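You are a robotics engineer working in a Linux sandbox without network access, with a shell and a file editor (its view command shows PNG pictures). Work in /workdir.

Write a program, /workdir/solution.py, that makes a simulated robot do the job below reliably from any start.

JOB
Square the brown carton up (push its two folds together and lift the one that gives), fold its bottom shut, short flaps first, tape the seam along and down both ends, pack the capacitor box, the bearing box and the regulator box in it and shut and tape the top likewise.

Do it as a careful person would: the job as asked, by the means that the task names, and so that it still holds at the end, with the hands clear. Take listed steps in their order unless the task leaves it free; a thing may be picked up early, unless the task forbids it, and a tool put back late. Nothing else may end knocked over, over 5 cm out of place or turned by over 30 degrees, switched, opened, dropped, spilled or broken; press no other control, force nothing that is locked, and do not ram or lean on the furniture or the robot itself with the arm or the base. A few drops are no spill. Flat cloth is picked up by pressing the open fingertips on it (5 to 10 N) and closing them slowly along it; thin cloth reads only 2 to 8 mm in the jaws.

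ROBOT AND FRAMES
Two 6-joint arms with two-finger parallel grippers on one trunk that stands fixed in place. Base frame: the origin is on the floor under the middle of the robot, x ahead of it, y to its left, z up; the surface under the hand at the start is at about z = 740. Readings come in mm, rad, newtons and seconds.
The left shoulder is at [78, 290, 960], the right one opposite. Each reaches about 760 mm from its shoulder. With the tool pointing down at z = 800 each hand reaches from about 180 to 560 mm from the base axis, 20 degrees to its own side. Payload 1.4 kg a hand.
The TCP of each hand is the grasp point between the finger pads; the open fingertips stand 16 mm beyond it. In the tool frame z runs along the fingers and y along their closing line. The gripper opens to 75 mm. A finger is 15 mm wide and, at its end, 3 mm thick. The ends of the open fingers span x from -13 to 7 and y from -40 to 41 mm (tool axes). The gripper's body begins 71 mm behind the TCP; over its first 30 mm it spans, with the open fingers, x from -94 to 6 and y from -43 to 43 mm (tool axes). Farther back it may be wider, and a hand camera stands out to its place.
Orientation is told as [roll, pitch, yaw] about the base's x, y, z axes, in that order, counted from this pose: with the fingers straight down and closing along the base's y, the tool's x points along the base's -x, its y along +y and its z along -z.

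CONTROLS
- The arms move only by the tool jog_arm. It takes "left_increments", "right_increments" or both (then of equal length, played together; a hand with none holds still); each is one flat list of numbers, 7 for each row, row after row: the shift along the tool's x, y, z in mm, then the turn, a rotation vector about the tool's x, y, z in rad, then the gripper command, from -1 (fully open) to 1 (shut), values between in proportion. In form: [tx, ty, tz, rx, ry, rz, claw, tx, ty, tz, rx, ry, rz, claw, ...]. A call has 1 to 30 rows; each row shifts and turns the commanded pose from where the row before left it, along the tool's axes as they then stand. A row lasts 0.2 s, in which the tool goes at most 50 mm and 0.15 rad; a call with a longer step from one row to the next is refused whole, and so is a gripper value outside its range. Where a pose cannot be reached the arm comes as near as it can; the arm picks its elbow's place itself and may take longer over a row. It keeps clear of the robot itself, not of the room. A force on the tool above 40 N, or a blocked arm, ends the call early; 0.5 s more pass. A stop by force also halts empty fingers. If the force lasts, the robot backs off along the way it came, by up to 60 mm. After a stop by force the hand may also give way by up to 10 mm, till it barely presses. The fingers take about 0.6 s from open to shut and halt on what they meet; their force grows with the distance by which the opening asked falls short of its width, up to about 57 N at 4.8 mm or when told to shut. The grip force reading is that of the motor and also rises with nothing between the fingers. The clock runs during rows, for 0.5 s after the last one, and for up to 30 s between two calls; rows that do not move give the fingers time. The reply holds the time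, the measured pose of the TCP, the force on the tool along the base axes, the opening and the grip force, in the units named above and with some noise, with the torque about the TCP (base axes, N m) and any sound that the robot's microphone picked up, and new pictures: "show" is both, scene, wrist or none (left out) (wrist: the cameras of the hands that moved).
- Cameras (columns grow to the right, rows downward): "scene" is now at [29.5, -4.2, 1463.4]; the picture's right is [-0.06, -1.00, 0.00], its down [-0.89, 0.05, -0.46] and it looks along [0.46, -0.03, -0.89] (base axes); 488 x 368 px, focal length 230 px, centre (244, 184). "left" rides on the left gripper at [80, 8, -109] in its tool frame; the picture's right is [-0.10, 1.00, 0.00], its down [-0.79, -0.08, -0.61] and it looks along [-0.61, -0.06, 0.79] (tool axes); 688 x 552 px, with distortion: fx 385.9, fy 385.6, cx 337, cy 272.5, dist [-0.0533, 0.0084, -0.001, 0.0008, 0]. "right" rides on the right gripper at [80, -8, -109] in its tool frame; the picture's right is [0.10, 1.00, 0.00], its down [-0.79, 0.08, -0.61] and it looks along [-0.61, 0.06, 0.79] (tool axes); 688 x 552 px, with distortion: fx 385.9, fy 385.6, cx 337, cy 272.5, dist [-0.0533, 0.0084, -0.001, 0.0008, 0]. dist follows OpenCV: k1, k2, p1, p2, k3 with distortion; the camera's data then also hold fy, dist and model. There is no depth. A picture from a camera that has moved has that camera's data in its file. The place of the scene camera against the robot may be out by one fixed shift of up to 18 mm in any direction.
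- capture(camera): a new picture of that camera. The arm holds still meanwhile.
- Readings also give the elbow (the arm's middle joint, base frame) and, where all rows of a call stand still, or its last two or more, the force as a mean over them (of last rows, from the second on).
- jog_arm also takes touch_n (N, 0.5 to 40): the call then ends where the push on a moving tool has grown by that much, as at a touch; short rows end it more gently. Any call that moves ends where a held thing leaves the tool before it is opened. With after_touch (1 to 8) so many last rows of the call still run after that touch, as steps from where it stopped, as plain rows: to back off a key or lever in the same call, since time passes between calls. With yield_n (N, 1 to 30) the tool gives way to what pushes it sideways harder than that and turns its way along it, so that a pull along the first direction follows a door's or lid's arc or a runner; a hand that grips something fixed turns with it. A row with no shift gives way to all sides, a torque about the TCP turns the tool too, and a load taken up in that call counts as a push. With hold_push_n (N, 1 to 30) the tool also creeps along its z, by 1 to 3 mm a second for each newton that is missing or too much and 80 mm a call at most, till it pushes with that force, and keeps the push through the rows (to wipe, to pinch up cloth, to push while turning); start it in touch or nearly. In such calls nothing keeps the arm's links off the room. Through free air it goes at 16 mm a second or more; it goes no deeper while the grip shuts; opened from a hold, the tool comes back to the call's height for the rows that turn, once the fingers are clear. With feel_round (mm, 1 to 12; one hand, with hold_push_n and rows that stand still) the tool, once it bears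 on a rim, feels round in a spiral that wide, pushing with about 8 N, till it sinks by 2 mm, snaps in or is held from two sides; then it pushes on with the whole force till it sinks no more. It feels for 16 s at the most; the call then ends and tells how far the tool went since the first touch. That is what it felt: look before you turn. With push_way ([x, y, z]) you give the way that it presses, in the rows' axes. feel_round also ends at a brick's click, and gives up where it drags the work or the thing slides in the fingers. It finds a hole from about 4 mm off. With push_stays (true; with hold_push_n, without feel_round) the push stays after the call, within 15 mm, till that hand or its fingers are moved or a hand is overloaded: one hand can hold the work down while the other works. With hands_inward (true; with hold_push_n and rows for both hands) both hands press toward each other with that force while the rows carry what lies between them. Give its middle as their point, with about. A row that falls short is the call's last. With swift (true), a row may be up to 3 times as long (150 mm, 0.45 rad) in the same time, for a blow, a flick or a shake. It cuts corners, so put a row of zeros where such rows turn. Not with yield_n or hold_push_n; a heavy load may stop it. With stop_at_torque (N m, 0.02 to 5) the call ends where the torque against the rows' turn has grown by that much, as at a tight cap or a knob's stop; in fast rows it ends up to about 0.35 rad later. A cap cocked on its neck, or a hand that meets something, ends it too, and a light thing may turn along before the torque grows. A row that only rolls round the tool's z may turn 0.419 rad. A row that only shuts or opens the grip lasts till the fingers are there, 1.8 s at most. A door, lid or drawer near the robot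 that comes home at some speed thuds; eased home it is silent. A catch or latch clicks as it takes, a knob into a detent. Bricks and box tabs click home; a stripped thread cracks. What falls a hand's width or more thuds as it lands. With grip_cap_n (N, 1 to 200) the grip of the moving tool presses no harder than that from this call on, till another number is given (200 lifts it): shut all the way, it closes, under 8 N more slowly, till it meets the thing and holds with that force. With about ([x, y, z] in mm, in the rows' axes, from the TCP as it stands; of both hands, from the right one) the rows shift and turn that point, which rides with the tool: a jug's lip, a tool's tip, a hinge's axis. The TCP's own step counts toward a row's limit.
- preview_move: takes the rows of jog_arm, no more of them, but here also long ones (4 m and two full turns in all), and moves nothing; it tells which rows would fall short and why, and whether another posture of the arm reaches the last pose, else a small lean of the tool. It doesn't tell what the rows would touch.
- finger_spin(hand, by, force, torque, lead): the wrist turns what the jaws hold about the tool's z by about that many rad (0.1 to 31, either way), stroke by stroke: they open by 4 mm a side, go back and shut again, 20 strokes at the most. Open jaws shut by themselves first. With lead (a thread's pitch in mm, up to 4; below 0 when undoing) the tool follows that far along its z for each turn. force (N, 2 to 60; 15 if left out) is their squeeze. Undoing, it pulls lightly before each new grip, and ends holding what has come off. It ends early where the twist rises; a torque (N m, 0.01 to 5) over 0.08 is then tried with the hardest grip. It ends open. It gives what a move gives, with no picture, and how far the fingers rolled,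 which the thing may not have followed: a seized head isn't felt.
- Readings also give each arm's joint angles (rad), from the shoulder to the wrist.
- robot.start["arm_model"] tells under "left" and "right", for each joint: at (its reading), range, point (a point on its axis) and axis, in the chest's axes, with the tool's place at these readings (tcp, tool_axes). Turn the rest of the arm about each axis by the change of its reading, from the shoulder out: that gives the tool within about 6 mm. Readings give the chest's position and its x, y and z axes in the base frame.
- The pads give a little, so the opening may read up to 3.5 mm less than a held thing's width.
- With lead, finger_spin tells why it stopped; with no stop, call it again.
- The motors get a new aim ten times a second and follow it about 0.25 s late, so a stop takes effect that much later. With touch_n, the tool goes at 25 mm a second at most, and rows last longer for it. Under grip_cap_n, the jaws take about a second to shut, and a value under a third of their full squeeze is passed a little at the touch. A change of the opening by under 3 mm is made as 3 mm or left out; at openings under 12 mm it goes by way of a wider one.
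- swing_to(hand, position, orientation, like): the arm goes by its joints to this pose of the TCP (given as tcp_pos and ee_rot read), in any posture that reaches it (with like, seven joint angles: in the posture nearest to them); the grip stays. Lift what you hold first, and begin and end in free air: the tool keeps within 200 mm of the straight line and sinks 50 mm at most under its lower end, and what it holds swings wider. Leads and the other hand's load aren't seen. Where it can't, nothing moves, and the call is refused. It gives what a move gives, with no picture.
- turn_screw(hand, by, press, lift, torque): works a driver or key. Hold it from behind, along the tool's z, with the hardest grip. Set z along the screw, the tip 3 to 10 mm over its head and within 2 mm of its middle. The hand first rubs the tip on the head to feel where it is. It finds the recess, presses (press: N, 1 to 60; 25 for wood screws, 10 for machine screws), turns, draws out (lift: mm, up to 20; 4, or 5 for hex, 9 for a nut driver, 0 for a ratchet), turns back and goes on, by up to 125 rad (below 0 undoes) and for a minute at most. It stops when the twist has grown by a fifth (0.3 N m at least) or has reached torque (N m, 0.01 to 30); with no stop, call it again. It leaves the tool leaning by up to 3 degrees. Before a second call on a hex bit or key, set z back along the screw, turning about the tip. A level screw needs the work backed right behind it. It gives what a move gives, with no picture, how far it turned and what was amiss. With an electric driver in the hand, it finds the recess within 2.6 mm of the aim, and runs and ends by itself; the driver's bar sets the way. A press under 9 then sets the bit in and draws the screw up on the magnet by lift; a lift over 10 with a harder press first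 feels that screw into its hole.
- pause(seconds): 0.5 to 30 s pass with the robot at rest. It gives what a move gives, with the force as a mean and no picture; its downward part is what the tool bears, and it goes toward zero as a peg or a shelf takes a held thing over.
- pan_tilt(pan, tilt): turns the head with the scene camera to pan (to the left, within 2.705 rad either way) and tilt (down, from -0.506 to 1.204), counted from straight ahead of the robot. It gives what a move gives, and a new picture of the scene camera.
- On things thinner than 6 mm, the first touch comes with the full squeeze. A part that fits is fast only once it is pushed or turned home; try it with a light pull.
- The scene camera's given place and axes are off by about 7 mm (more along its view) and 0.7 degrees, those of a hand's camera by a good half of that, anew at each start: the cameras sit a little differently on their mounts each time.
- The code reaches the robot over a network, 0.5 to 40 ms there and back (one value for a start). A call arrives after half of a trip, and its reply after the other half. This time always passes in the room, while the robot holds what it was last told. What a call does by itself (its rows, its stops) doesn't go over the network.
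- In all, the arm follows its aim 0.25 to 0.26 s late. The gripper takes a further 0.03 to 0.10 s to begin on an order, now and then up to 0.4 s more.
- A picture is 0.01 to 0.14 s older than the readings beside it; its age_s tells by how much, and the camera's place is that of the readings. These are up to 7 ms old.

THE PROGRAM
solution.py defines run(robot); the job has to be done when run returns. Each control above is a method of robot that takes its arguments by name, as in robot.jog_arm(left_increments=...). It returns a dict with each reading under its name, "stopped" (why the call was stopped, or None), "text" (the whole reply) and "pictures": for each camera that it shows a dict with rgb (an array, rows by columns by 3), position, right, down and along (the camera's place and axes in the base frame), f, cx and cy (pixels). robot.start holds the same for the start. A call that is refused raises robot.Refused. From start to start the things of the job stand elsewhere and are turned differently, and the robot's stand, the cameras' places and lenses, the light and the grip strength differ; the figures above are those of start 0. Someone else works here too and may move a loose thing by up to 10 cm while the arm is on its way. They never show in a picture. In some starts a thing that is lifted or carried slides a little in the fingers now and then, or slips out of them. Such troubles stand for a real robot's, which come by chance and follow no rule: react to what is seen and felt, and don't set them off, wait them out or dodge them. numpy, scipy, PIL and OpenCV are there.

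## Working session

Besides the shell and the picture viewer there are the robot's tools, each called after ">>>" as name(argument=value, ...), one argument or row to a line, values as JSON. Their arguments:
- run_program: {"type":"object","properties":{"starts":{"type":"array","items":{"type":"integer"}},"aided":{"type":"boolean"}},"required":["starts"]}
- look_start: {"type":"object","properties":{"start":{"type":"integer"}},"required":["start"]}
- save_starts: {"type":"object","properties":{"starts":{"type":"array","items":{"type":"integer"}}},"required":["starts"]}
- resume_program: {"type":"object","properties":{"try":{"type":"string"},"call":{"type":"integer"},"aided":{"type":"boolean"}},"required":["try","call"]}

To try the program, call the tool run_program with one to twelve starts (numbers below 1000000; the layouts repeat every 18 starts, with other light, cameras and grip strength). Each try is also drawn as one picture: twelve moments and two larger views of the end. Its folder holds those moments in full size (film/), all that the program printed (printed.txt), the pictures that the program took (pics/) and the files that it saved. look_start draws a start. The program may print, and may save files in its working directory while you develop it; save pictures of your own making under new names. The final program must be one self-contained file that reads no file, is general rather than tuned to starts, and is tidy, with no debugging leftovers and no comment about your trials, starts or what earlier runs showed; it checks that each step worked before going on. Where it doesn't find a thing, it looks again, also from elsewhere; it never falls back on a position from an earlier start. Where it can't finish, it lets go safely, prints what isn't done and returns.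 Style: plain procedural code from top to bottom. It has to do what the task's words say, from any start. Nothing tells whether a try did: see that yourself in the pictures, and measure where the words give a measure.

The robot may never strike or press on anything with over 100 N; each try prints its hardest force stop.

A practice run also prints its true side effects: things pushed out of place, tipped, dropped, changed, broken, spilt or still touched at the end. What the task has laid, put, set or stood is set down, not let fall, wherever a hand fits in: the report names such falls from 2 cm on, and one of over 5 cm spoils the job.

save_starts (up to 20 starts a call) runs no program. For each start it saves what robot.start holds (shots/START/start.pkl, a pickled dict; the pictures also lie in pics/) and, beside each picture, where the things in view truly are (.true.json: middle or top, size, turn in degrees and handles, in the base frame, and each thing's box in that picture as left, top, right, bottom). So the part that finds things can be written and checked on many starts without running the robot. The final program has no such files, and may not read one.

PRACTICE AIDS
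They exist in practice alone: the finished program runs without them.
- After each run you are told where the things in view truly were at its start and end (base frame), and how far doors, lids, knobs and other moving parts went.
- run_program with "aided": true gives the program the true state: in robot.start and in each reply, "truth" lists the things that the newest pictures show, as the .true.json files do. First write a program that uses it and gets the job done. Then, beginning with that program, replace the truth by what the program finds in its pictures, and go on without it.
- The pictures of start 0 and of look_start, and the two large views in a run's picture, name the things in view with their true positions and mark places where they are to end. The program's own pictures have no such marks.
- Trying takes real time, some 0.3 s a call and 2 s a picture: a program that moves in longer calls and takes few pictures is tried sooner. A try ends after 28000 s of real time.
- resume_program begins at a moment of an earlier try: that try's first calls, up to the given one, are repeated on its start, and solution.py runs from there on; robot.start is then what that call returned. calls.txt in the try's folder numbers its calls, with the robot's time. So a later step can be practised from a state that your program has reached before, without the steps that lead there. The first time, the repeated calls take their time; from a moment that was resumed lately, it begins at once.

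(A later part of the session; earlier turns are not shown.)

```bash
cd /workdir/src; cat c_job.py
```

```text
# ---------------------------------------------------------------- the small boxes

def clearance(spheres, place, yaw, size):
    local = (spheres[:, :3] - place - size[2] / 2 * Z) @ turn(yaw * Z)
    return (np.linalg.norm(np.maximum(np.abs(local) - np.divide(size, 2), 0), axis=1) - spheres[:, 3]).min()


def box_grasp(name):
    """The most upright grasp that is within reach and clear of the other boxes: pose and span, or None."""
    place, yaw = state["boxes"][name]
    size = BOXES[name]
    choices = []
    for quarter, tilt, twist in itertools.product(range(4), range(-40, 31, 10), (0, -12, 12)):
        span = size[1 - quarter % 2]
        along = turn((yaw + quarter * np.pi / 2 + rad(twist)) * Z) @ X
        R = axes(blend(-Z, along, -tilt), along)
        pose = place + max(11, size[2] - 22) * Z - (5 + tilt / 5) * along, R
        if span < 55 and reachable("left", pose):
            spheres = hand_spheres("left", pose, span + 25)
            room = min([clearance(spheres, *state["boxes"][other], BOXES[other])
                        for other in state["boxes"] if other != name] + [12])
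            cost = abs(tilt) + 2 * abs(twist) - 5 * room + abs(solve_arm("left", pose)[0][5])
            choices.append((cost, pose, span))
    return min(choices, key=lambda choice: choice[0])[1:] if choices else None


def above(hand, pose, height):
    return leaned_into_reach(hand, shifted(pose, height * Z))


def draw_nearer(name):
    """Drags a box that no grasp reaches toward the shoulder, with the fingertips on its top."""
    top = state["boxes"][name][0] + BOXES[name][2] * Z
    out = unit((top - (60, 300, 0)) * (1, 1, 0))
    pose = leaned_into_reach("left", (top + 5 * out, axes(-Z, -out)))
    press = -3 * Z
    move({"left": route("left", above("left", pose, 50))}, opening=15)
    move({"left": [loaded("left", pose, press), loaded("left", shifted(pose, -90 * out), press),
                   shifted(pose, 60 * Z - 90 * out)]}, step=15)
    state["boxes"][name] = state["boxes"][name][0] - 80 * out, state["boxes"][name][1]


def take_box(name):
    """Picks a box up with the left hand and returns the grasp in the box's own frame."""
    for _ in range(5):
        grasp, expected = box_grasp(name), state["boxes"][name][0]
        if grasp is None:
            draw_nearer(name)
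            continue
        move({"left": route("left", above("left", grasp[0], 75))}, opening=75)
        find_box(name)
        if box_grasp(name) and np.linalg.norm(state["boxes"][name][0] - expected) < 25:
            break
    else:
        raise RuntimeError(f"the {name} cannot be reached")
    pose, span = box_grasp(name)
    move({"left": route("left", above("left", pose, 45)) + [pose]}, step=25, opening=span + 25)
    settle("left", pose, 4)
    require(abs(grip("left", 0, grip_cap_n=BOX_GRIP) - span) < 6, f"the {name} was missed")
    tip = pose_of("left")[0]
    move({"left": [above("left", pose_of("left"), 80)]})
    place, yaw = state["boxes"].pop(name)
    return turn(-yaw * Z) @ (tip - place), turn(-yaw * Z) @ pose[1]


def stock_place():
    """A free place on the table to the left of the work."""
    near, left = state["table"]
    places = [vec(x, y, TABLE) for x in np.arange(max(near + 50, 270), 510, 10)
              for y in np.arange(STOCK_EDGE + 20, max(min(left - 55, 420), STOCK_EDGE + 21), 10)]
    room = [min([np.linalg.norm(place - other) for other, _ in state["boxes"].values()] + [105]) for place in places]
    return places[int(np.argmax(room))]


def stock_box(name):
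    """Moves a box to where it is out of the way and can be taken from straight above."""
    tip, R = take_box(name)
    place, now = stock_place(), solve_arm("left", state["aim"]["left"])[0]
    choices = []
    for yaw in rad(np.arange(0, 360, 15)):
        pose = place + turn(yaw * Z) @ tip - 2 * Z, turn(yaw * Z) @ R
        q, margin = solve_arm("left", pose)
        choices.append((10 * (margin < 0.12) + 3 * abs(np.sin(yaw)) + 0.3 * abs(q - now).max(), yaw, pose))
    _, yaw, pose = min(choices, key=lambda choice: choice[0])
    move({"left": route("left", above("left", pose, 70)) + [shifted(pose, 25 * Z), shifted(pose, 10 * Z), pose]})
    grip("left", min(75, gap_of("left") + 22))
    move({"left": [above("left", pose, 80)]})
    state["boxes"][name] = place, yaw


def in_stock(name):
    place = state["boxes"][name][0]
    return place[1] > STOCK_EDGE and np.hypot(place[0] - 60, place[1] - 300) < 460


def clear_work_place():
    locate_boxes()
    for name in sorted(BOXES, key=lambda name: -state["boxes"][name][0][1]):
        if not in_stock(name):
            stock_box(name)
    step_aside("left")


# ---------------------------------------------------------------- opening the carton

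def carton_axes():
    """Level directions: along the carton to the right, and across it away from the robot."""
    along = turn(state["carton"]["yaw"] * Z) @ X
    return along, np.cross(Z, along)


def work_place():
    return vec(max(360, state["table"][0] + 110), -20, TABLE)


def poker(hand, point, along, lean):
    """Shut fingers that lean along the carton with their tip at the point."""
    return leaned_into_reach(hand, (point, axes(blend(-Z, along, lean), np.cross(along, Z))))


def at_folds(middle, along, spare, height, force=0.0, press=0.0):
    left, right = (middle + reach * along + height * Z for reach in (-LENGTH / 2 - spare, LENGTH / 2 + WIDTH + spare))
    return {"left": loaded("left", poker("left", left, along, 10), force * along - press * Z),
            "right": loaded("right", poker("right", right, along, 0), -force * along - press / 2 * Z)}


def together(*stations):
    return {hand: [station[hand] for station in stations] for hand in stations[0]}


def slide_flat():
    """Takes the flat carton between two fingertips at its folds and slides it in front of the robot."""
    look_at_carton()
    middle, (along, _) = state["carton"]["at"], carton_axes()
    goal = vec(430, -60, TABLE)
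    move({hand: route(hand, pose) for hand, pose in at_folds(middle, along, 16, 70).items()}, opening=0)
    move(together(at_folds(middle, along, 16, -2, 0, 4)), step=20)
    move(together(*(at_folds(middle + t * (goal - middle), unit(along * (1 - t) - Y * t), 0, -2, 7, 4)
                    for t in (0, 0, 0.2, 0.4, 0.6, 0.8, 1))), step=15)
    state["carton"].update(at=goal, yaw=-np.pi / 2)


def square_up():
    """Pushes the two folds together and lifts the right one over, past square, so that the creases keep."""
    slide_flat()
    along, stop, start = -Y, pose_of("left")[0], pose_of("right")[0]

    def station(force, angle, lean, other=-15):
        fold = start + WIDTH * (blend(along, Z, angle) - blend(along, Z, 2))
        return {"left": loaded("left", poker("left", stop, along, lean), force * along - 5 * Z),
                "right": loaded("right", poker("right", fold, along, other), force * unit(stop - fold))}

    def span_after(*stations, spin=0.07):
        move(together(*(station(*numbers) for numbers in stations)), step=12, spin=spin)
        note("span", np.linalg.norm(pose_of("left")[0] - pose_of("right")[0]))
        return np.linalg.norm(pose_of("left")[0] - pose_of("right")[0])

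    flat = span_after((9, 2, 10, 0), (9, 24, 14, 2))
    for rocking in 3 * (((6, 12), (22, 4), (12, -10), (4, -2)), ((12, 14), (0, 6), (24, -8), (20, 10))):
        span_after((25.5, 24, 14, 2))
        span_after(*((25.5, 24, *leans) for leans in rocking), spin=0.04)
        if span_after((9, 24, 14, 2), (9, 32, 18, 2)) < flat - 8:
            break
        span_after((9, 24, 14, 2))
    else:
        require(False, "the folds did not give")
    span_after((6, 38, 30, -4), (4, 45, 40, -6), (3, 60, 50, -10), (2, 75, 62), (3, 90, 62), (3, 105, 62), (3, 120, 62), (3, 132, 62))
    last = station(0, 50, 40)
    away = {"left": poker("left", stop - 40 * along + 70 * Z, along, 30),
            "right": poker("right", last["right"][0] + 40 * along + 70 * Z, along, 0)}
    move(together(station(0, 110, 62), station(0, 90, 62), station(0, 70, 55), last, away), step=20, spin=0.1)
    step_aside("left", "right")
    state["carton"].update(stance="lying", skew=rad(62))
    look_at_carton()
    require(state["carton"]["skew"] > rad(40), "the carton did not open")


def stand_up(stance, goal, yaw):
    """Pinches the upper near flap of the lying carton and stands the carton on its far side."""
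    carton, (along, across) = state["carton"], carton_axes()
    wall = WIDTH * blend(along, Z, np.degrees(carton["skew"]))
    start = carton["at"] + wall + 5 * Z - 89 * across
    R = axes(blend(across, -Z, 8), along)
    move({"right": route("right", (start - 30 * across + 130 * Z, R))
          + [(start - 55 * across + height * Z, R) for height in (60, 10)]}, opening=75)
    move({"right": [(start, R)]}, step=20)
    require(1 < grip("right", 0, grip_cap_n=200) < 6, "the flap was missed")
    edge = carton["at"] + (HEIGHT / 2 + (FLAP if stance == "inverted" else BOARD / 2)) * across
    foot = goal - turn(-np.pi / 2 * along) @ wall / 2 - BOARD * across

    def tipped(angle, lag=0):
        way = min(angle / 70, 1)
        pivot = edge + way * (foot - edge) + (12 * np.sin(np.pi * way) + 6 * np.sin(2 * rad(angle))) * Z
        swing = turn(way * (yaw - carton["yaw"]) * Z)
        tip = pivot + turn(-rad(angle) * along) @ (start - edge)
        return goal + swing @ (tip - goal), swing @ turn(-rad(angle - lag) * along) @ R

    move({"right": [tipped(angle) for angle in (14, 28, 42, 56, 70)]}, step=25, spin=0.1)
    move({"right": [tipped(80, 4), tipped(90, 14)]}, step=12)
    note("tipped")
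    grip("right", 60)
    move({"right": [shifted(tipped(90, 35), 55 * Z)]})
    step_aside("right")
    carton.update(stance=stance, at=goal, yaw=yaw, flaps=dict.fromkeys(carton["flaps"], 0.0))
    look_at_carton()


def stand_on_top_flaps():
    stand_up("inverted", work_place() - 110 * Y, -np.pi / 2)


# ---------------------------------------------------------------- flaps

def rim_height():
    """Height of the long flaps' hinges on the side that is up."""
    return TABLE + HEIGHT + (FLAP if state["carton"]["stance"] == "inverted" else BOARD / 2)


def long_hinge(side):
    """Middle of the hinge of the far (side 1) or the near (side -1) long flap."""
    carton, (along, across) = state["carton"], carton_axes()
    wall = WIDTH * blend(along, across, np.degrees(carton["skew"]))
    return carton["at"] + side * (wall + BOARD * across) / 2 + (rim_height() - TABLE) * Z


def fold_short_flap(holder, pusher):
    """One hand holds the near long flap; the other pushes the short flap on its side well past shut."""
    def hold(hinge, toward):
        return hinge - HOLD_BACK * toward + 48 * Z, axes(toward - Z, -toward)

    toward = SIDE[holder] * carton_axes()[0]
    pinch = hold(long_hinge(-1), toward)
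    move({holder: route(holder, shifted(pinch, 70 * Z - 30 * toward)) + [shifted(pinch, h * Z) for h in (55, 25, 0)]},
         opening=45)
    require(1 < grip(holder, 0, grip_cap_n=200) < 6, "the long flap was missed")
    out = -SIDE[holder] * Y
    rim = work_place() + (rim_height() - TABLE) * Z
    pinch = hold(rim - (WIDTH + BOARD) / 2 * X, out)

    def push(angle, hinge):
        outward = blend(out, Z, max(angle, 0))
        tip = hinge + PUSH_RADIUS * (np.cos(rad(max(angle, 0))) * Z - np.sin(rad(angle)) * out) + 4 * outward
        return tip - np.interp(angle, (60, 120), (22, 8)) * X, axes(blend(-Z, -out, np.interp(angle, (10, 100, 165), (45, 33, 3))), out)

    hinge = rim + (LENGTH + BOARD) / 2 * out - BOARD * Z
    move({holder: [pinch, loaded(holder, pinch, -4 * Z)]}, step=20)
    move({pusher: route(pusher, shifted(push(-60, hinge), 40 * out + 10 * Z))}, opening=45)
    move({pusher: [push(-10, hinge)]}, step=12)
    angle, force, radial = -5.0, 1.5, 0.0
    for _ in range(22):
        goal = min(angle + 14, DEEPEST + 3)
        press = force * blend(out, Z, max(angle, 0))
        state["opening"][pusher] = np.interp(goal, (40, 80), (45, 15))
        move({pusher: [loaded(pusher, push(goal, hinge), radial * blend(Z, -out, angle) - press)],
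              holder: [loaded(holder, pinch, 0.8 * press * (1, 1, 0) - 4 * Z)]}, step=12)
        hinge[:2] = (pose_of(holder)[0] + (HOLD_BACK + (LENGTH + BOARD) / 2) * out + WIDTH / 2 * X)[:2]
        arm = pose_of(pusher)[0] - 4 * blend(out, Z, max(angle, 0)) - hinge
        reached = np.degrees(np.arctan2(-arm @ out, arm[2]))
        note("F %.1f %.1f angle %.0f r %.0f" % (force, radial, reached, np.hypot(arm @ out, arm[2])))
        force = np.clip(force + 0.1 * (goal + 3 - reached), 0, 10)
        radial = np.clip(0.7 * radial + 0.15 * (PUSH_RADIUS - np.hypot(arm @ out, arm[2])), -3, 3)
        angle, gain = reached, reached - angle
        if angle > DEEPEST - 3 or (angle > 148 and gain < 3):
            break
    back = [push(a, hinge) for a in np.linspace(angle, 75, 4)]
    move({pusher: back + [shifted(push(60, hinge), 30 * Z + 60 * out)], holder: [loaded(holder, pinch, -2 * Z)]}, step=25)
    grip(holder, 45)
    move({holder: [shifted(pinch, 65 * Z)]})
    step_aside("left", "right")
    state["carton"].update(at=work_place(), yaw=-np.pi / 2, skew=np.pi / 2)
    state["carton"]["flaps"][pusher] = 88.0
    look_at_carton()


def fold_right_flap():
    fold_short_flap("left", "right")


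def fold_left_flap():
    fold_short_flap("right", "left")


def crease_long_flap(side):
    """Pinches the left end of a long flap, slides the carton to the taping place and rolls the flap over its hinge."""
    carton = state["carton"]

    def pinch(angle, depth=19, radius=61):
        along, across = carton_axes()
        up = blend(Z, -side * across, angle)
        return long_hinge(side) + (depth - LENGTH / 2) * along + radius * up, axes(along - 0.35 * up, -up)

    move({"left": route("left", pinch(0, -40, 100)) + [pinch(0, -30, 60)]}, opening=45)
    picture("left")
    move({"left": [pinch(0)]}, step=20)
    require(1 < grip("left", 0, grip_cap_n=200) < 6, "the long flap was missed")
    carton.update(at=TAPE_PLACE.copy(), yaw=TAPE_YAW)
    move({"left": [pinch(0)]}, step=20, spin=0.08)
    along, across = carton_axes()
    move({"left": [loaded("left", pinch(angle), -7 * Z, long_hinge(side) - 30 * along, side * min(angle / 40, 0.35) * along)
                   for angle in (0, 0, 10, 20, 35, 50, 65, 82)]}, step=10, spin=0.1)
    ask("pause", seconds=6)
    note("rolled", np.degrees(turn_between(pinch(82)[1], pose_of("left")[1])))
    move({"left": [pinch(65), pinch(43)]}, step=12)
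    grip("left", 30)
    move({"left": [pinch(43, -40)]})
    carton["flaps"]["far" if side > 0 else "near"] = 43.0
    look_at_carton()


def crease_far_flap():
    crease_long_flap(1)


def crease_near_flap():
    crease_long_flap(-1)


# ---------------------------------------------------------------- the tape gun

def gun_grasp(place, yaw):
    """The grasp on the handle of the lying gun, turned as little as the wrist needs."""
    tip = place + turn(yaw * Z) @ GUN_GRASP[0]
    for extra in rad(np.arange(0, 40)):
        pose = tip, turn((yaw + extra) * Z) @ GUN_GRASP[1]
        if reachable("right", pose, 0.04):
            return pose
    raise RuntimeError("the tape gun lies where the wrist cannot take it")


def carrying_gun(pose, force=0 * Z):
    """The aim that holds the gun at the hand's pose and presses its roller with a force."""
    G = pose[1] @ state["gun in hand"][1].T
    origin = pose[0] - G @ state["gun in hand"][0]
    moment = np.cross(G @ (ROLLER - GUN_BALANCE), force) / 1000
    return loaded("right", pose, GUN_WEIGHT * Z + force, origin + G @ GUN_BALANCE, moment)


def gun_aim(roller, along, lean, force=0 * Z):
    """The aim for the gun upright on its roller, with its handle leaning against the carton's direction."""
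    down = blend(-Z, along, lean)
    G = axes(np.cross(down, blend(along, Z, lean)), down)
    tip, R = state["gun in hand"]
    return carrying_gun((roller + G @ (tip - ROLLER), G @ R), force)


def gun_waiting():
    return gun_aim(vec(430, -480, 950), turn(rad(-75) * Z) @ X, 0)


def take_gun():
    find_gun()
    pose = gun_grasp(*state["gun"])
    move({"right": route("right", above("right", pose, 110))}, opening=60)
    find_gun()
    pose = gun_grasp(*state["gun"])
    state.setdefault("gun home", pose)
    move({"right": [shifted(pose, 60 * Z), pose]}, step=20)
    settle("right", pose)
    require(17 < grip("right", 0, grip_cap_n=200) < 28, "the tape gun's handle was missed")
    state["gun in hand"] = GUN_GRASP
    move({"right": [carrying_gun(shifted(pose, height * Z)) for height in (10, 70)]}, step=25)
    move({"right": route("right", carrying_gun(above("right", pose, 250)), gun_waiting())})
    measure_gun_in_hand()


def lay_gun(pose):
    move({"right": route("right", gun_waiting(), *(carrying_gun(above("right", pose, height)) for height in (250, 70)))})
    move({"right": [carrying_gun(shifted(pose, 20 * Z)), pose]}, step=12)
    grip("right", 60)
    del state["gun in hand"]
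    move({"right": [shifted(pose, 60 * Z), above("right", pose, 120)]})
    G = pose[1] @ GUN_GRASP[1].T
    state["gun"] = pose[0] - G @ GUN_GRASP[0], np.arctan2(G[1, 0], G[0, 0])
    step_aside("right")


def rest_gun():
    lay_gun(gun_grasp(vec(375, -540, TABLE + GUN_HALF), rad(25)))


def return_gun():
    lay_gun(state["gun home"])


def seam_top():
    return state["carton"]["at"] + (rim_height() + BOARD / 2 - TABLE) * Z


def roll(*stations):
    """Runs the roller through stations: place along the seam, height over it, lean, and the push both ways."""
    along, _ = carton_axes()
    heard = move({"right": [gun_aim(seam_top() + place * along + height * Z, along, lean, push * along - press * Z)
                            for place, height, lean, push, press in stations]}, step=10)
    note("roll", stations[-1], heard)
    return heard


def press_flaps():
    (along, _), top = carton_axes(), seam_top()
    R = axes(along - Z, -along)
    top = top - 7 * np.cross(Z, along)
    move({"left": route("left", (top - 130 * along + 100 * Z, R)) + [(top - 40 * along + 70 * Z, R)]}, opening=75)
    picture("left")
    for height, force, opening in ((46, 0, 75), (38, 2, 60), (24, 5, 50), (0, 13, 50)):
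        move({"left": [loaded("left", (top - 40 * along + height * Z, R), -force * Z)]}, step=12, opening=opening)
        note("press", (pose_of("left")[0] - top) @ np.cross(Z, along))
    look_at_carton()


def start_tape():
    (along, across), top = carton_axes(), seam_top()
    move({"right": route("right", gun_aim(top + 160 * along + 30 * Z, along, -10))})
    aim_roller()
    roll((150, -55, -10, 0, 0), (135, -55, -10, 0, 0), (124, -55, -10, -5, 0))
    require("rip" in roll((124, -30, -10, -5, 0), (124, -5, -5, -5, 0)), "the tape did not take")
    roll((124, 5, -3, -2, 0), (118, 15, -2, -1, 0), (110, 18, -2, 0, 1))
    roll((100, 12, -2, -0.5, 6), (50, 12, 0, -1, 8), (35, 12, 0, -1, 12))
    picture("left")


def hold_far_edge():
    (along, across), top = carton_axes(), seam_top()
    gun_arm = np.vstack([arm_spheres("right", solve_arm("right", gun_aim(top - place * along + height * Z, along, lean))[0], 22)
                         for place, height, lean in ((124, 8, 55), (124, -58, 55), (160, -50, 25))])
    choices = []
    for back, yaw, pitch in itertools.product((90, 65), (30, 38, 46, 54), (20, 28)):
        pose = top - back * along + 60 * across, axes(blend(blend(along, -across, yaw), -Z, pitch), -Z)
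        q, margin = solve_arm("left", loaded("left", pose, -10 * Z))
        if margin > 0.08 and reachable("left", shifted(pose, 25 * Z)):
            choices.append((gap_between(arm_spheres("left", q, 0), gun_arm), pose, back, yaw, pitch))
    note([(round(c[0]), *c[2:]) for c in choices])
    hold = max(choices, key=lambda choice: choice[0])[1]
    now = pose_of("left")
    move({"left": [now, shifted(now, 30 * Z - 20 * along)]})
    move({"left": route("left", shifted(hold, 25 * Z))}, opening=0)
    move({"left": [hold, loaded("left", hold, -10 * Z)]}, step=15)


def finish_tape():
    roll((0, 12, 5, -1, 8), (-60, 12, 12, -0.5, 6), (-95, 12, 16, -0.3, 5))
    roll((-112, 12, 18, -0.3, 4), (-124, 5, 20, 0, 1), (-130, -7, 20, 0, 0))
    roll((-124, -8, 22, 2, 0))
    roll((-124, -14, 35, 3, 0))
    roll((-124, -20, 45, 3, 0), (-124, -28, 54, 4, 0))
    roll((-124, -60, 54, 4, 0))
    picture("left")
    for lean in (42, 34, 26, 18):
        if "snap" in roll((-124, -58, lean, 4, 0)):
            break
    roll((-165, -50, 25, 0, 0), (-165, 50, 25, 0, 0))


def leave_tape():
    (along, across), top = carton_axes(), seam_top()
    move({"right": [gun_aim(top + 60 * Z, along, 10), gun_aim(top + 160 * along + 60 * Z, along, 0), gun_waiting()]})
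    now = pose_of("left")
    move({"left": [now, shifted(now, 50 * Z - 30 * along)]})
    step_aside("left")
    state["carton"]["flaps"].update(near=90.0, far=90.0)
    look_at_carton()


# ---------------------------------------------------------------- turning over and packing

def lay_on_side():
    """Takes the carton between its end walls and lays it down with its opening toward the robot."""
    carton = state["carton"]
    look_at_carton()
    goal = vec(420, -70, TABLE)

    def station(angle, force, spare=0.0, lift=0.0):
        way = min(angle / 75, 1)
        C = turn((carton["yaw"] * (1 - way) - way * np.pi / 2) * Z) @ turn(-rad(angle) * X)
        height = (FLAP + HEIGHT / 2) * np.cos(rad(angle)) + (WIDTH / 2 + BOARD) * np.sin(rad(angle)) + lift
        middle = carton["at"] + way * (goal - carton["at"]) + height * Z
        aims = {}
        for hand, lean, twist in (("left", 24, 0), ("right", 55 - 13 * way, np.pi / 2)):
            inward, forward = SIDE[hand] * C @ X, C @ blend(Y, -Z, 21)
            R = axes(blend(inward, forward, lean), forward - inward) @ turn(twist * Z)
            aims[hand] = loaded(hand, (middle - (LENGTH / 2 + BOARD + spare) * inward, R), force * inward)
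        return aims

    grip("right", 0)
    state["opening"]["left"] = 56
    move({hand: route(hand, above(hand, pose, 90), pose) for hand, pose in station(0, 0, 25).items()})
    move(together(station(0, 0), station(0, 10)), step=10)
    note("squeezed")
    move(together(*(station(angle, 10, lift=22) for angle in (0, 15, 30, 45))), step=20, spin=0.1)
    note("half")
    move(together(*(station(angle, 10, lift=15) for angle in (60, 75, 88))), step=20, spin=0.1)
    note("turned")
    move(together(station(90, 8, lift=-8), station(90, 0, lift=-3), station(90, 0, 30)), step=12)
    note("down")
    move({hand: route(hand, above(hand, pose, 120), aside(hand)) for hand, pose in station(90, 0, 35).items()})
    carton.update(stance="lying", at=goal, yaw=-np.pi / 2, taped=True)
    look_at_carton()


def stand_upright():
    stand_up("upright", work_place(), PACK_YAW)


def pack_box(name, side):
    """Sets a box down on the carton's floor: against the far (side 1) or the near (-1) wall, or in the middle."""
    locate_boxes()
    tip, grasp = take_box(name)
    move({"left": route("left", aside("left"))})
    look_at_carton()
    along, across = carton_axes()
    _, width, height = BOXES[name]
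    floor = state["carton"]["at"] + 2 * BOARD * Z + 4 * along
    upright = axes(blend(-Z, -along, 2), -along)
    tilt = turn(side * rad(22) * along)
    edge = floor + side * (WIDTH / 2 + 2 - width) * across
    pose = edge + tilt @ (side * width / 2 * across + tip[2] * Z), tilt @ upright
    entry = [leaned_into_reach("left", (floor + (level + tip[2]) * Z, upright)) for level in (200, 110, 60)]
    move({"left": route("left", above("left", shifted(entry[0], -100 * along), 10), entry[0]) + entry[1:2]})
    picture("left")
    move({"left": [entry[2], shifted(pose, 12 * Z)]}, step=15)
    settle("left", shifted(pose, 12 * Z))
    move({"left": [shifted(state["aim"]["left"], -18 * Z)]}, step=10)
    note("down")
    grip("left", gap_of("left") + 9)
    move({"left": [shifted(pose, 30 * tilt @ Z)] + entry[::-1]}, step=25)
    picture("left")
    step_aside("left")
    state["packed"].append(name)


def pack_capacitor():
    pack_box("capacitor box", 1)


def pack_bearing():
    pack_box("bearing box", -1)


def pack_regulator():
    pack_box("regulator box", 0)
    look_at_carton()


SHUT = (fold_right_flap, fold_left_flap, take_gun, crease_far_flap, crease_near_flap, press_flaps, start_tape,
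        hold_far_edge, finish_tape, leave_tape)
STEPS = (survey, clear_work_place, square_up, stand_on_top_flaps, *SHUT, rest_gun, lay_on_side, stand_upright,
         pack_capacitor, pack_bearing, pack_regulator, *SHUT, return_gun)


def let_go():
    """Takes the load off the arms, opens the fingers on all but the tape gun and draws the hands clear."""
    if not holds("right"):
        state.pop("gun in hand", None)
    for hand in ["left"] + ["right"] * ("gun in hand" not in state):
        pose = pose_of(hand)
        move({hand: [pose]})
        grip(hand, min(75, gap_of(hand) + 12))
        move({hand: [above(hand, shifted(pose, -30 * pose[1][:, 2]), 50)]})
        step_aside(hand)


def attempt(step, tries=4):
    for left in reversed(range(tries)):
        try:
            return step()
        except RuntimeError as trouble:
            note("!!", step.__name__, trouble)
            if not left or "slipped" not in str(trouble):
                raise
            let_go()


def begin(robot):
    state.clear()
    state.update(robot=robot, reading={name: value for name, value in robot.start.items() if name != "pictures"})
    state.update(aim={hand: pose_of(hand) for hand in SIDE}, opening={hand: 75.0 for hand in SIDE}, packed=[])
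```

```bash
cd /workdir/src; cat b_truth.py devwrap.py mk; cat ../l
```

```text
def picture(camera):
    return ask("capture", camera=camera)["pictures"][camera]


def survey():
    step_aside("left", "right")
    ask("pan_tilt", pan=-0.15, tilt=1.0)
    state["table"] = (260.0, 340.0)
    state["carton"] = dict(stance="flat", skew=rad(2), flaps=dict.fromkeys(("near", "far", "left", "right"), 0.0))
    state["carton"].update(true_state())


def locate_boxes():
    picture("scene")
    if not DEV["dry"] or "boxes" not in state:
        state["boxes"] = {}
        for name in set(BOXES) - set(state["packed"]):
            t = DEV["all"][name]
            state["boxes"][name] = vec(*t["centre"][:2], TABLE), rad(t["yaw"])


def find_box(name):
    picture("left")
    if not DEV["dry"]:
        t = DEV["all"][name]
        state["boxes"][name] = vec(*t["centre"][:2], TABLE), rad(t["yaw"])


def look_at_carton():
    picture("scene")
    if not DEV["dry"]:
        state["carton"].update(true_state())


def find_gun():
    picture("right")
    if not DEV["dry"] or "gun" not in state:
        t = DEV["all"]["red tape gun"]
        state["gun"] = vec(*t["centre"]), rad(t["yaw"])


def measure_gun_in_hand():
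    picture("right")
    true_grasp()


def aim_roller():
    picture("left")
    picture("scene")
    true_grasp()


import sys, pickle, time, os, traceback
np.set_printoptions(precision=1, suppress=True, linewidth=200)
DEV = {"n": 0, "truth": {}, "all": {}, "dry": False, "theta": np.pi / 2}
LOG = open("log.txt", "a", buffering=1) if "/runs/" in os.getcwd() else None


def log(*a):
    print(*a, file=LOG)


def take_truth(r):
    if "truth" in r:
        DEV["truth"] = {t["name"].replace("brown carton ", ""): t for t in r["truth"]}
        DEV["all"].update(DEV["truth"])


_ask = ask
def ask(control, **kw):
    r = _ask(control, **kw)
    DEV["n"] += 1
    take_truth(r)
    std = ('tcp_pos', 'ee_rot', '_ft_', 'finger_', 'joint angles', 'elbow', 'chest', 'head', 'time', 'joints allow', 'pictures', 'stops so far', 'mean force')
    extra = [l for l in r["text"].split("\n") if not any(s in l.split(':')[0] for s in std) and l != 'heard: rip']
    if extra and control == "jog_arm":
        log("  ##", DEV["n"], extra)
    if not DEV["dry"]:
        for c, p in (r.get("pictures") or {}).items():
            cv2.imwrite(f"c{DEV['n']:04d}_{c}.png", p["rgb"][:, :, ::-1])
        dump(control, {c: {k: v for k, v in p.items() if k != 'rgb'} for c, p in (r.get("pictures") or {}).items()})
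    return r


def dump(kind, extra):
    keep = {k: v for k, v in state.items() if k != "robot" and (kind == "step" or k not in ("empty", "view"))}
    with open("states.pkl", "ab") as f:
        pickle.dump((DEV["n"], kind, keep, DEV, extra), f)


def true_walls(theta):
    d = vec(np.cos(theta), 0, np.sin(theta)); n = vec(np.sin(theta), 0, -np.cos(theta))
    return {"front": (-75 * d, X, -Z, 110, 50.3), "back": (75 * d, X, Z, 110, 50.3), "left": (-110 * X, d, -n, 75, 46.8), "right": (110 * X, d, n, 75, 46.8)}


def true_carton(T=None):
    T = T or DEV["truth"]
    for k in ("left wall", "right wall", "back wall"):
        if k in T:
            DEV["theta"] = rad(T[k]["now"] if k != "back wall" else 180 - T[k]["now"])
    th = DEV["theta"]
    A, B = [], []
    for k, (m, a, n, hl, hh) in true_walls(th).items():
        t = T.get("brown carton" if k == "front" else k + " wall")
        if t:
            A.append(m + 1.75 * n); B.append(t["centre"])
            if "axis" in t:
                A.append(m + 1.75 * n - 100 * Y); B.append(vec(*t["centre"]) + 100 * vec(*t["axis"]))
        for e, s in (("top", 1), ("bottom", -1)):
            t = T.get(f"{k} {e} flap")
            if t:
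                p = m + 1.75 * n + s * hh * Y
                A.append(p); B.append(t["pivot"])
                A.append(p + 100 * np.cross(s * Y, -n)); B.append(vec(*t["pivot"]) + 100 * vec(*t["axis"]))
                A.append(p + 38.4 * (s * Y * np.cos(rad(t["now"])) - n * np.sin(rad(t["now"])))); B.append(t["centre"])
    if len(A) < 3:
        return None
    A, B = np.array(A), np.array(B, float)
    R = Rotation.align_vectors(B - B.mean(0), A - A.mean(0))[0].as_matrix()
    return B.mean(0) - R @ A.mean(0), R, th


def true_state(T=None):
    cc = true_carton(T)
    if cc is None:
        return {}
    c, C, th = cc
    if C[2, 2] > .7:
        c = c + C @ true_walls(th)["front"][0]
    elif C[2, 2] < -.7:
        c = c + C @ true_walls(th)["back"][0]; th = np.pi - th
    elif C[2, 1] > .7:
        th = np.pi - th
    return dict(at=vec(*c[:2], TABLE), yaw=np.arctan2(C[1, 0], C[0, 0]), skew=th)


def true_gun():
    t = DEV["truth"].get("red tape gun")
    if not t or DEV["dry"]:
        return None
    p, R = pose_of("right"); G = R @ GUN_GRASP[1].T
    a, b = unit(G @ vec(93.5, 17, 0)), unit(vec(*t["centre"]) - t["handles"][0])
    return vec(*t["centre"]), turn(np.cross(a, b)) @ G


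def true_grasp():
    g = true_gun()
    if g:
        p, R = pose_of("right")
        state["gun in hand"] = g[1].T @ (p - g[0]), g[1].T @ R
        log("  grasp", state["gun in hand"][0], np.degrees(Rotation.from_matrix(state["gun in hand"][1] @ GUN_GRASP[1].T).as_rotvec()))


def note(*a):
    if DEV["dry"]:
        return
    T = DEV["truth"]; cc = true_carton(); more = []
    if cc:
        c, C, th = cc
        more = ["| w=%.0f" % np.degrees(th), " ".join(sorted("".join(w[0] for w in k.split()[1::-1]) + f"={t['now']:.0f}" for k, t in T.items() if "flap" in k and abs(t['now']) > 1.5 and not (C[2, 1] > .7 and 'bottom' in k and abs(t['now'] - 90) < 3))),
                c.round(), "yaw %.0f" % np.degrees(np.arctan2(C[1, 0], C[0, 0]))]
        if abs(C[2]).max() < .9995:
            more += ["tilt", np.degrees(np.arcsin(C[2].clip(-1, 1))).round()]
        for k in BOXES:
            if k in T and np.linalg.norm(T[k]["centre"] - c) < 100 and DEV["step"][:4] in ("pack", "fold", "retu") and a and a[0][0] != "F":
                more += [k[:3], (C.T @ (T[k]["centre"] - c)).round(), "%.0f/%.0f" % (np.degrees(wrapped(rad(T[k]["yaw"]) - np.arctan2(C[1, 0], C[0, 0]), np.pi)), T[k].get("tilt", 0))]
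        if a and a[0] == "roll":
            B = np.array([C[:, 0], np.cross(Z, C[:, 0]), Z]); top = c + 52 * Z; g = true_gun()
            p, R = pose_of("right"); G = R @ state["gun in hand"][1].T
            more += ["roller", (B @ (p + G @ (ROLLER - state["gun in hand"][0]) - top)).round(), "lean %.0f" % np.degrees(np.arctan2(G[:, 0] @ B[0], -G[2, 0]))]
            if g:
                more += ["true", (B @ (g[0] + g[1] @ ROLLER - top)).round()]
    log(" ", DEV["n"], *a, *more)


def run(robot):
    begin(robot)
    take_truth(robot.start)
    first = 0
    if RESUME:
        with open(f"/workdir/runs/{RESUME[0]}/states.pkl", "rb") as f:
            while True:
                n, kind, s, d, extra = pickle.load(f)
                if kind == "step" and n == RESUME[1]:
                    state.update(s); DEV.update(d, dry=DEV["dry"])
                    first = [i for i, st in enumerate(STEPS) if st.__name__ == extra[0]][extra[1]]
                    break
    t0 = time.time()
    try:
        for i in range(first, min(len(STEPS), first + COUNT) + 1):
            name = STEPS[i].__name__ if i < len(STEPS) else "end"
            DEV["step"] = name
            if not DEV["dry"]:
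                dump("step", (name, sum(s.__name__ == name for s in STEPS[:i])))
            note("==", name, "t=%.0f real=%.0f" % (state["reading"]["time"], time.time() - t0))
            if i < min(len(STEPS), first + COUNT):
                attempt(STEPS[i])
    except Exception:
        log(" < ".join(f"{f.name}:{f.lineno}" for f in traceback.extract_tb(sys.exc_info()[2])[:0:-1]), repr(sys.exc_info()[1]))
        note("failed")
#!/bin/bash
# ./mk [count] [run call] ; LOOK=b_look.py for vision
cd /workdir/src
R=None; n=${2/./_start}; [[ $n == *start* ]] || n="${n}_*"; [ -n "$2" ] && R="('$(basename $(ls -d ../runs/$n | tail -1))',$3)"
(cat a_base.py ${LOOK:-b_truth.py} c_job.py devwrap.py $EXTRA; echo "RESUME=$R; COUNT=${1:-99}") > ../solution.py
[ -z "$NODRY" ] && python3 dry.py $V
#!/bin/bash
# l [run[_startK]] : prints logs
n=${1:-$(ls /workdir/runs | tail -1 | cut -c1-3)}; n=${n/./_start}; [[ $n == *start* ]] || n="${n}_*"
for d in /workdir/runs/$n; do echo "#### $(basename $d)"; cat $d/log.txt; done
```

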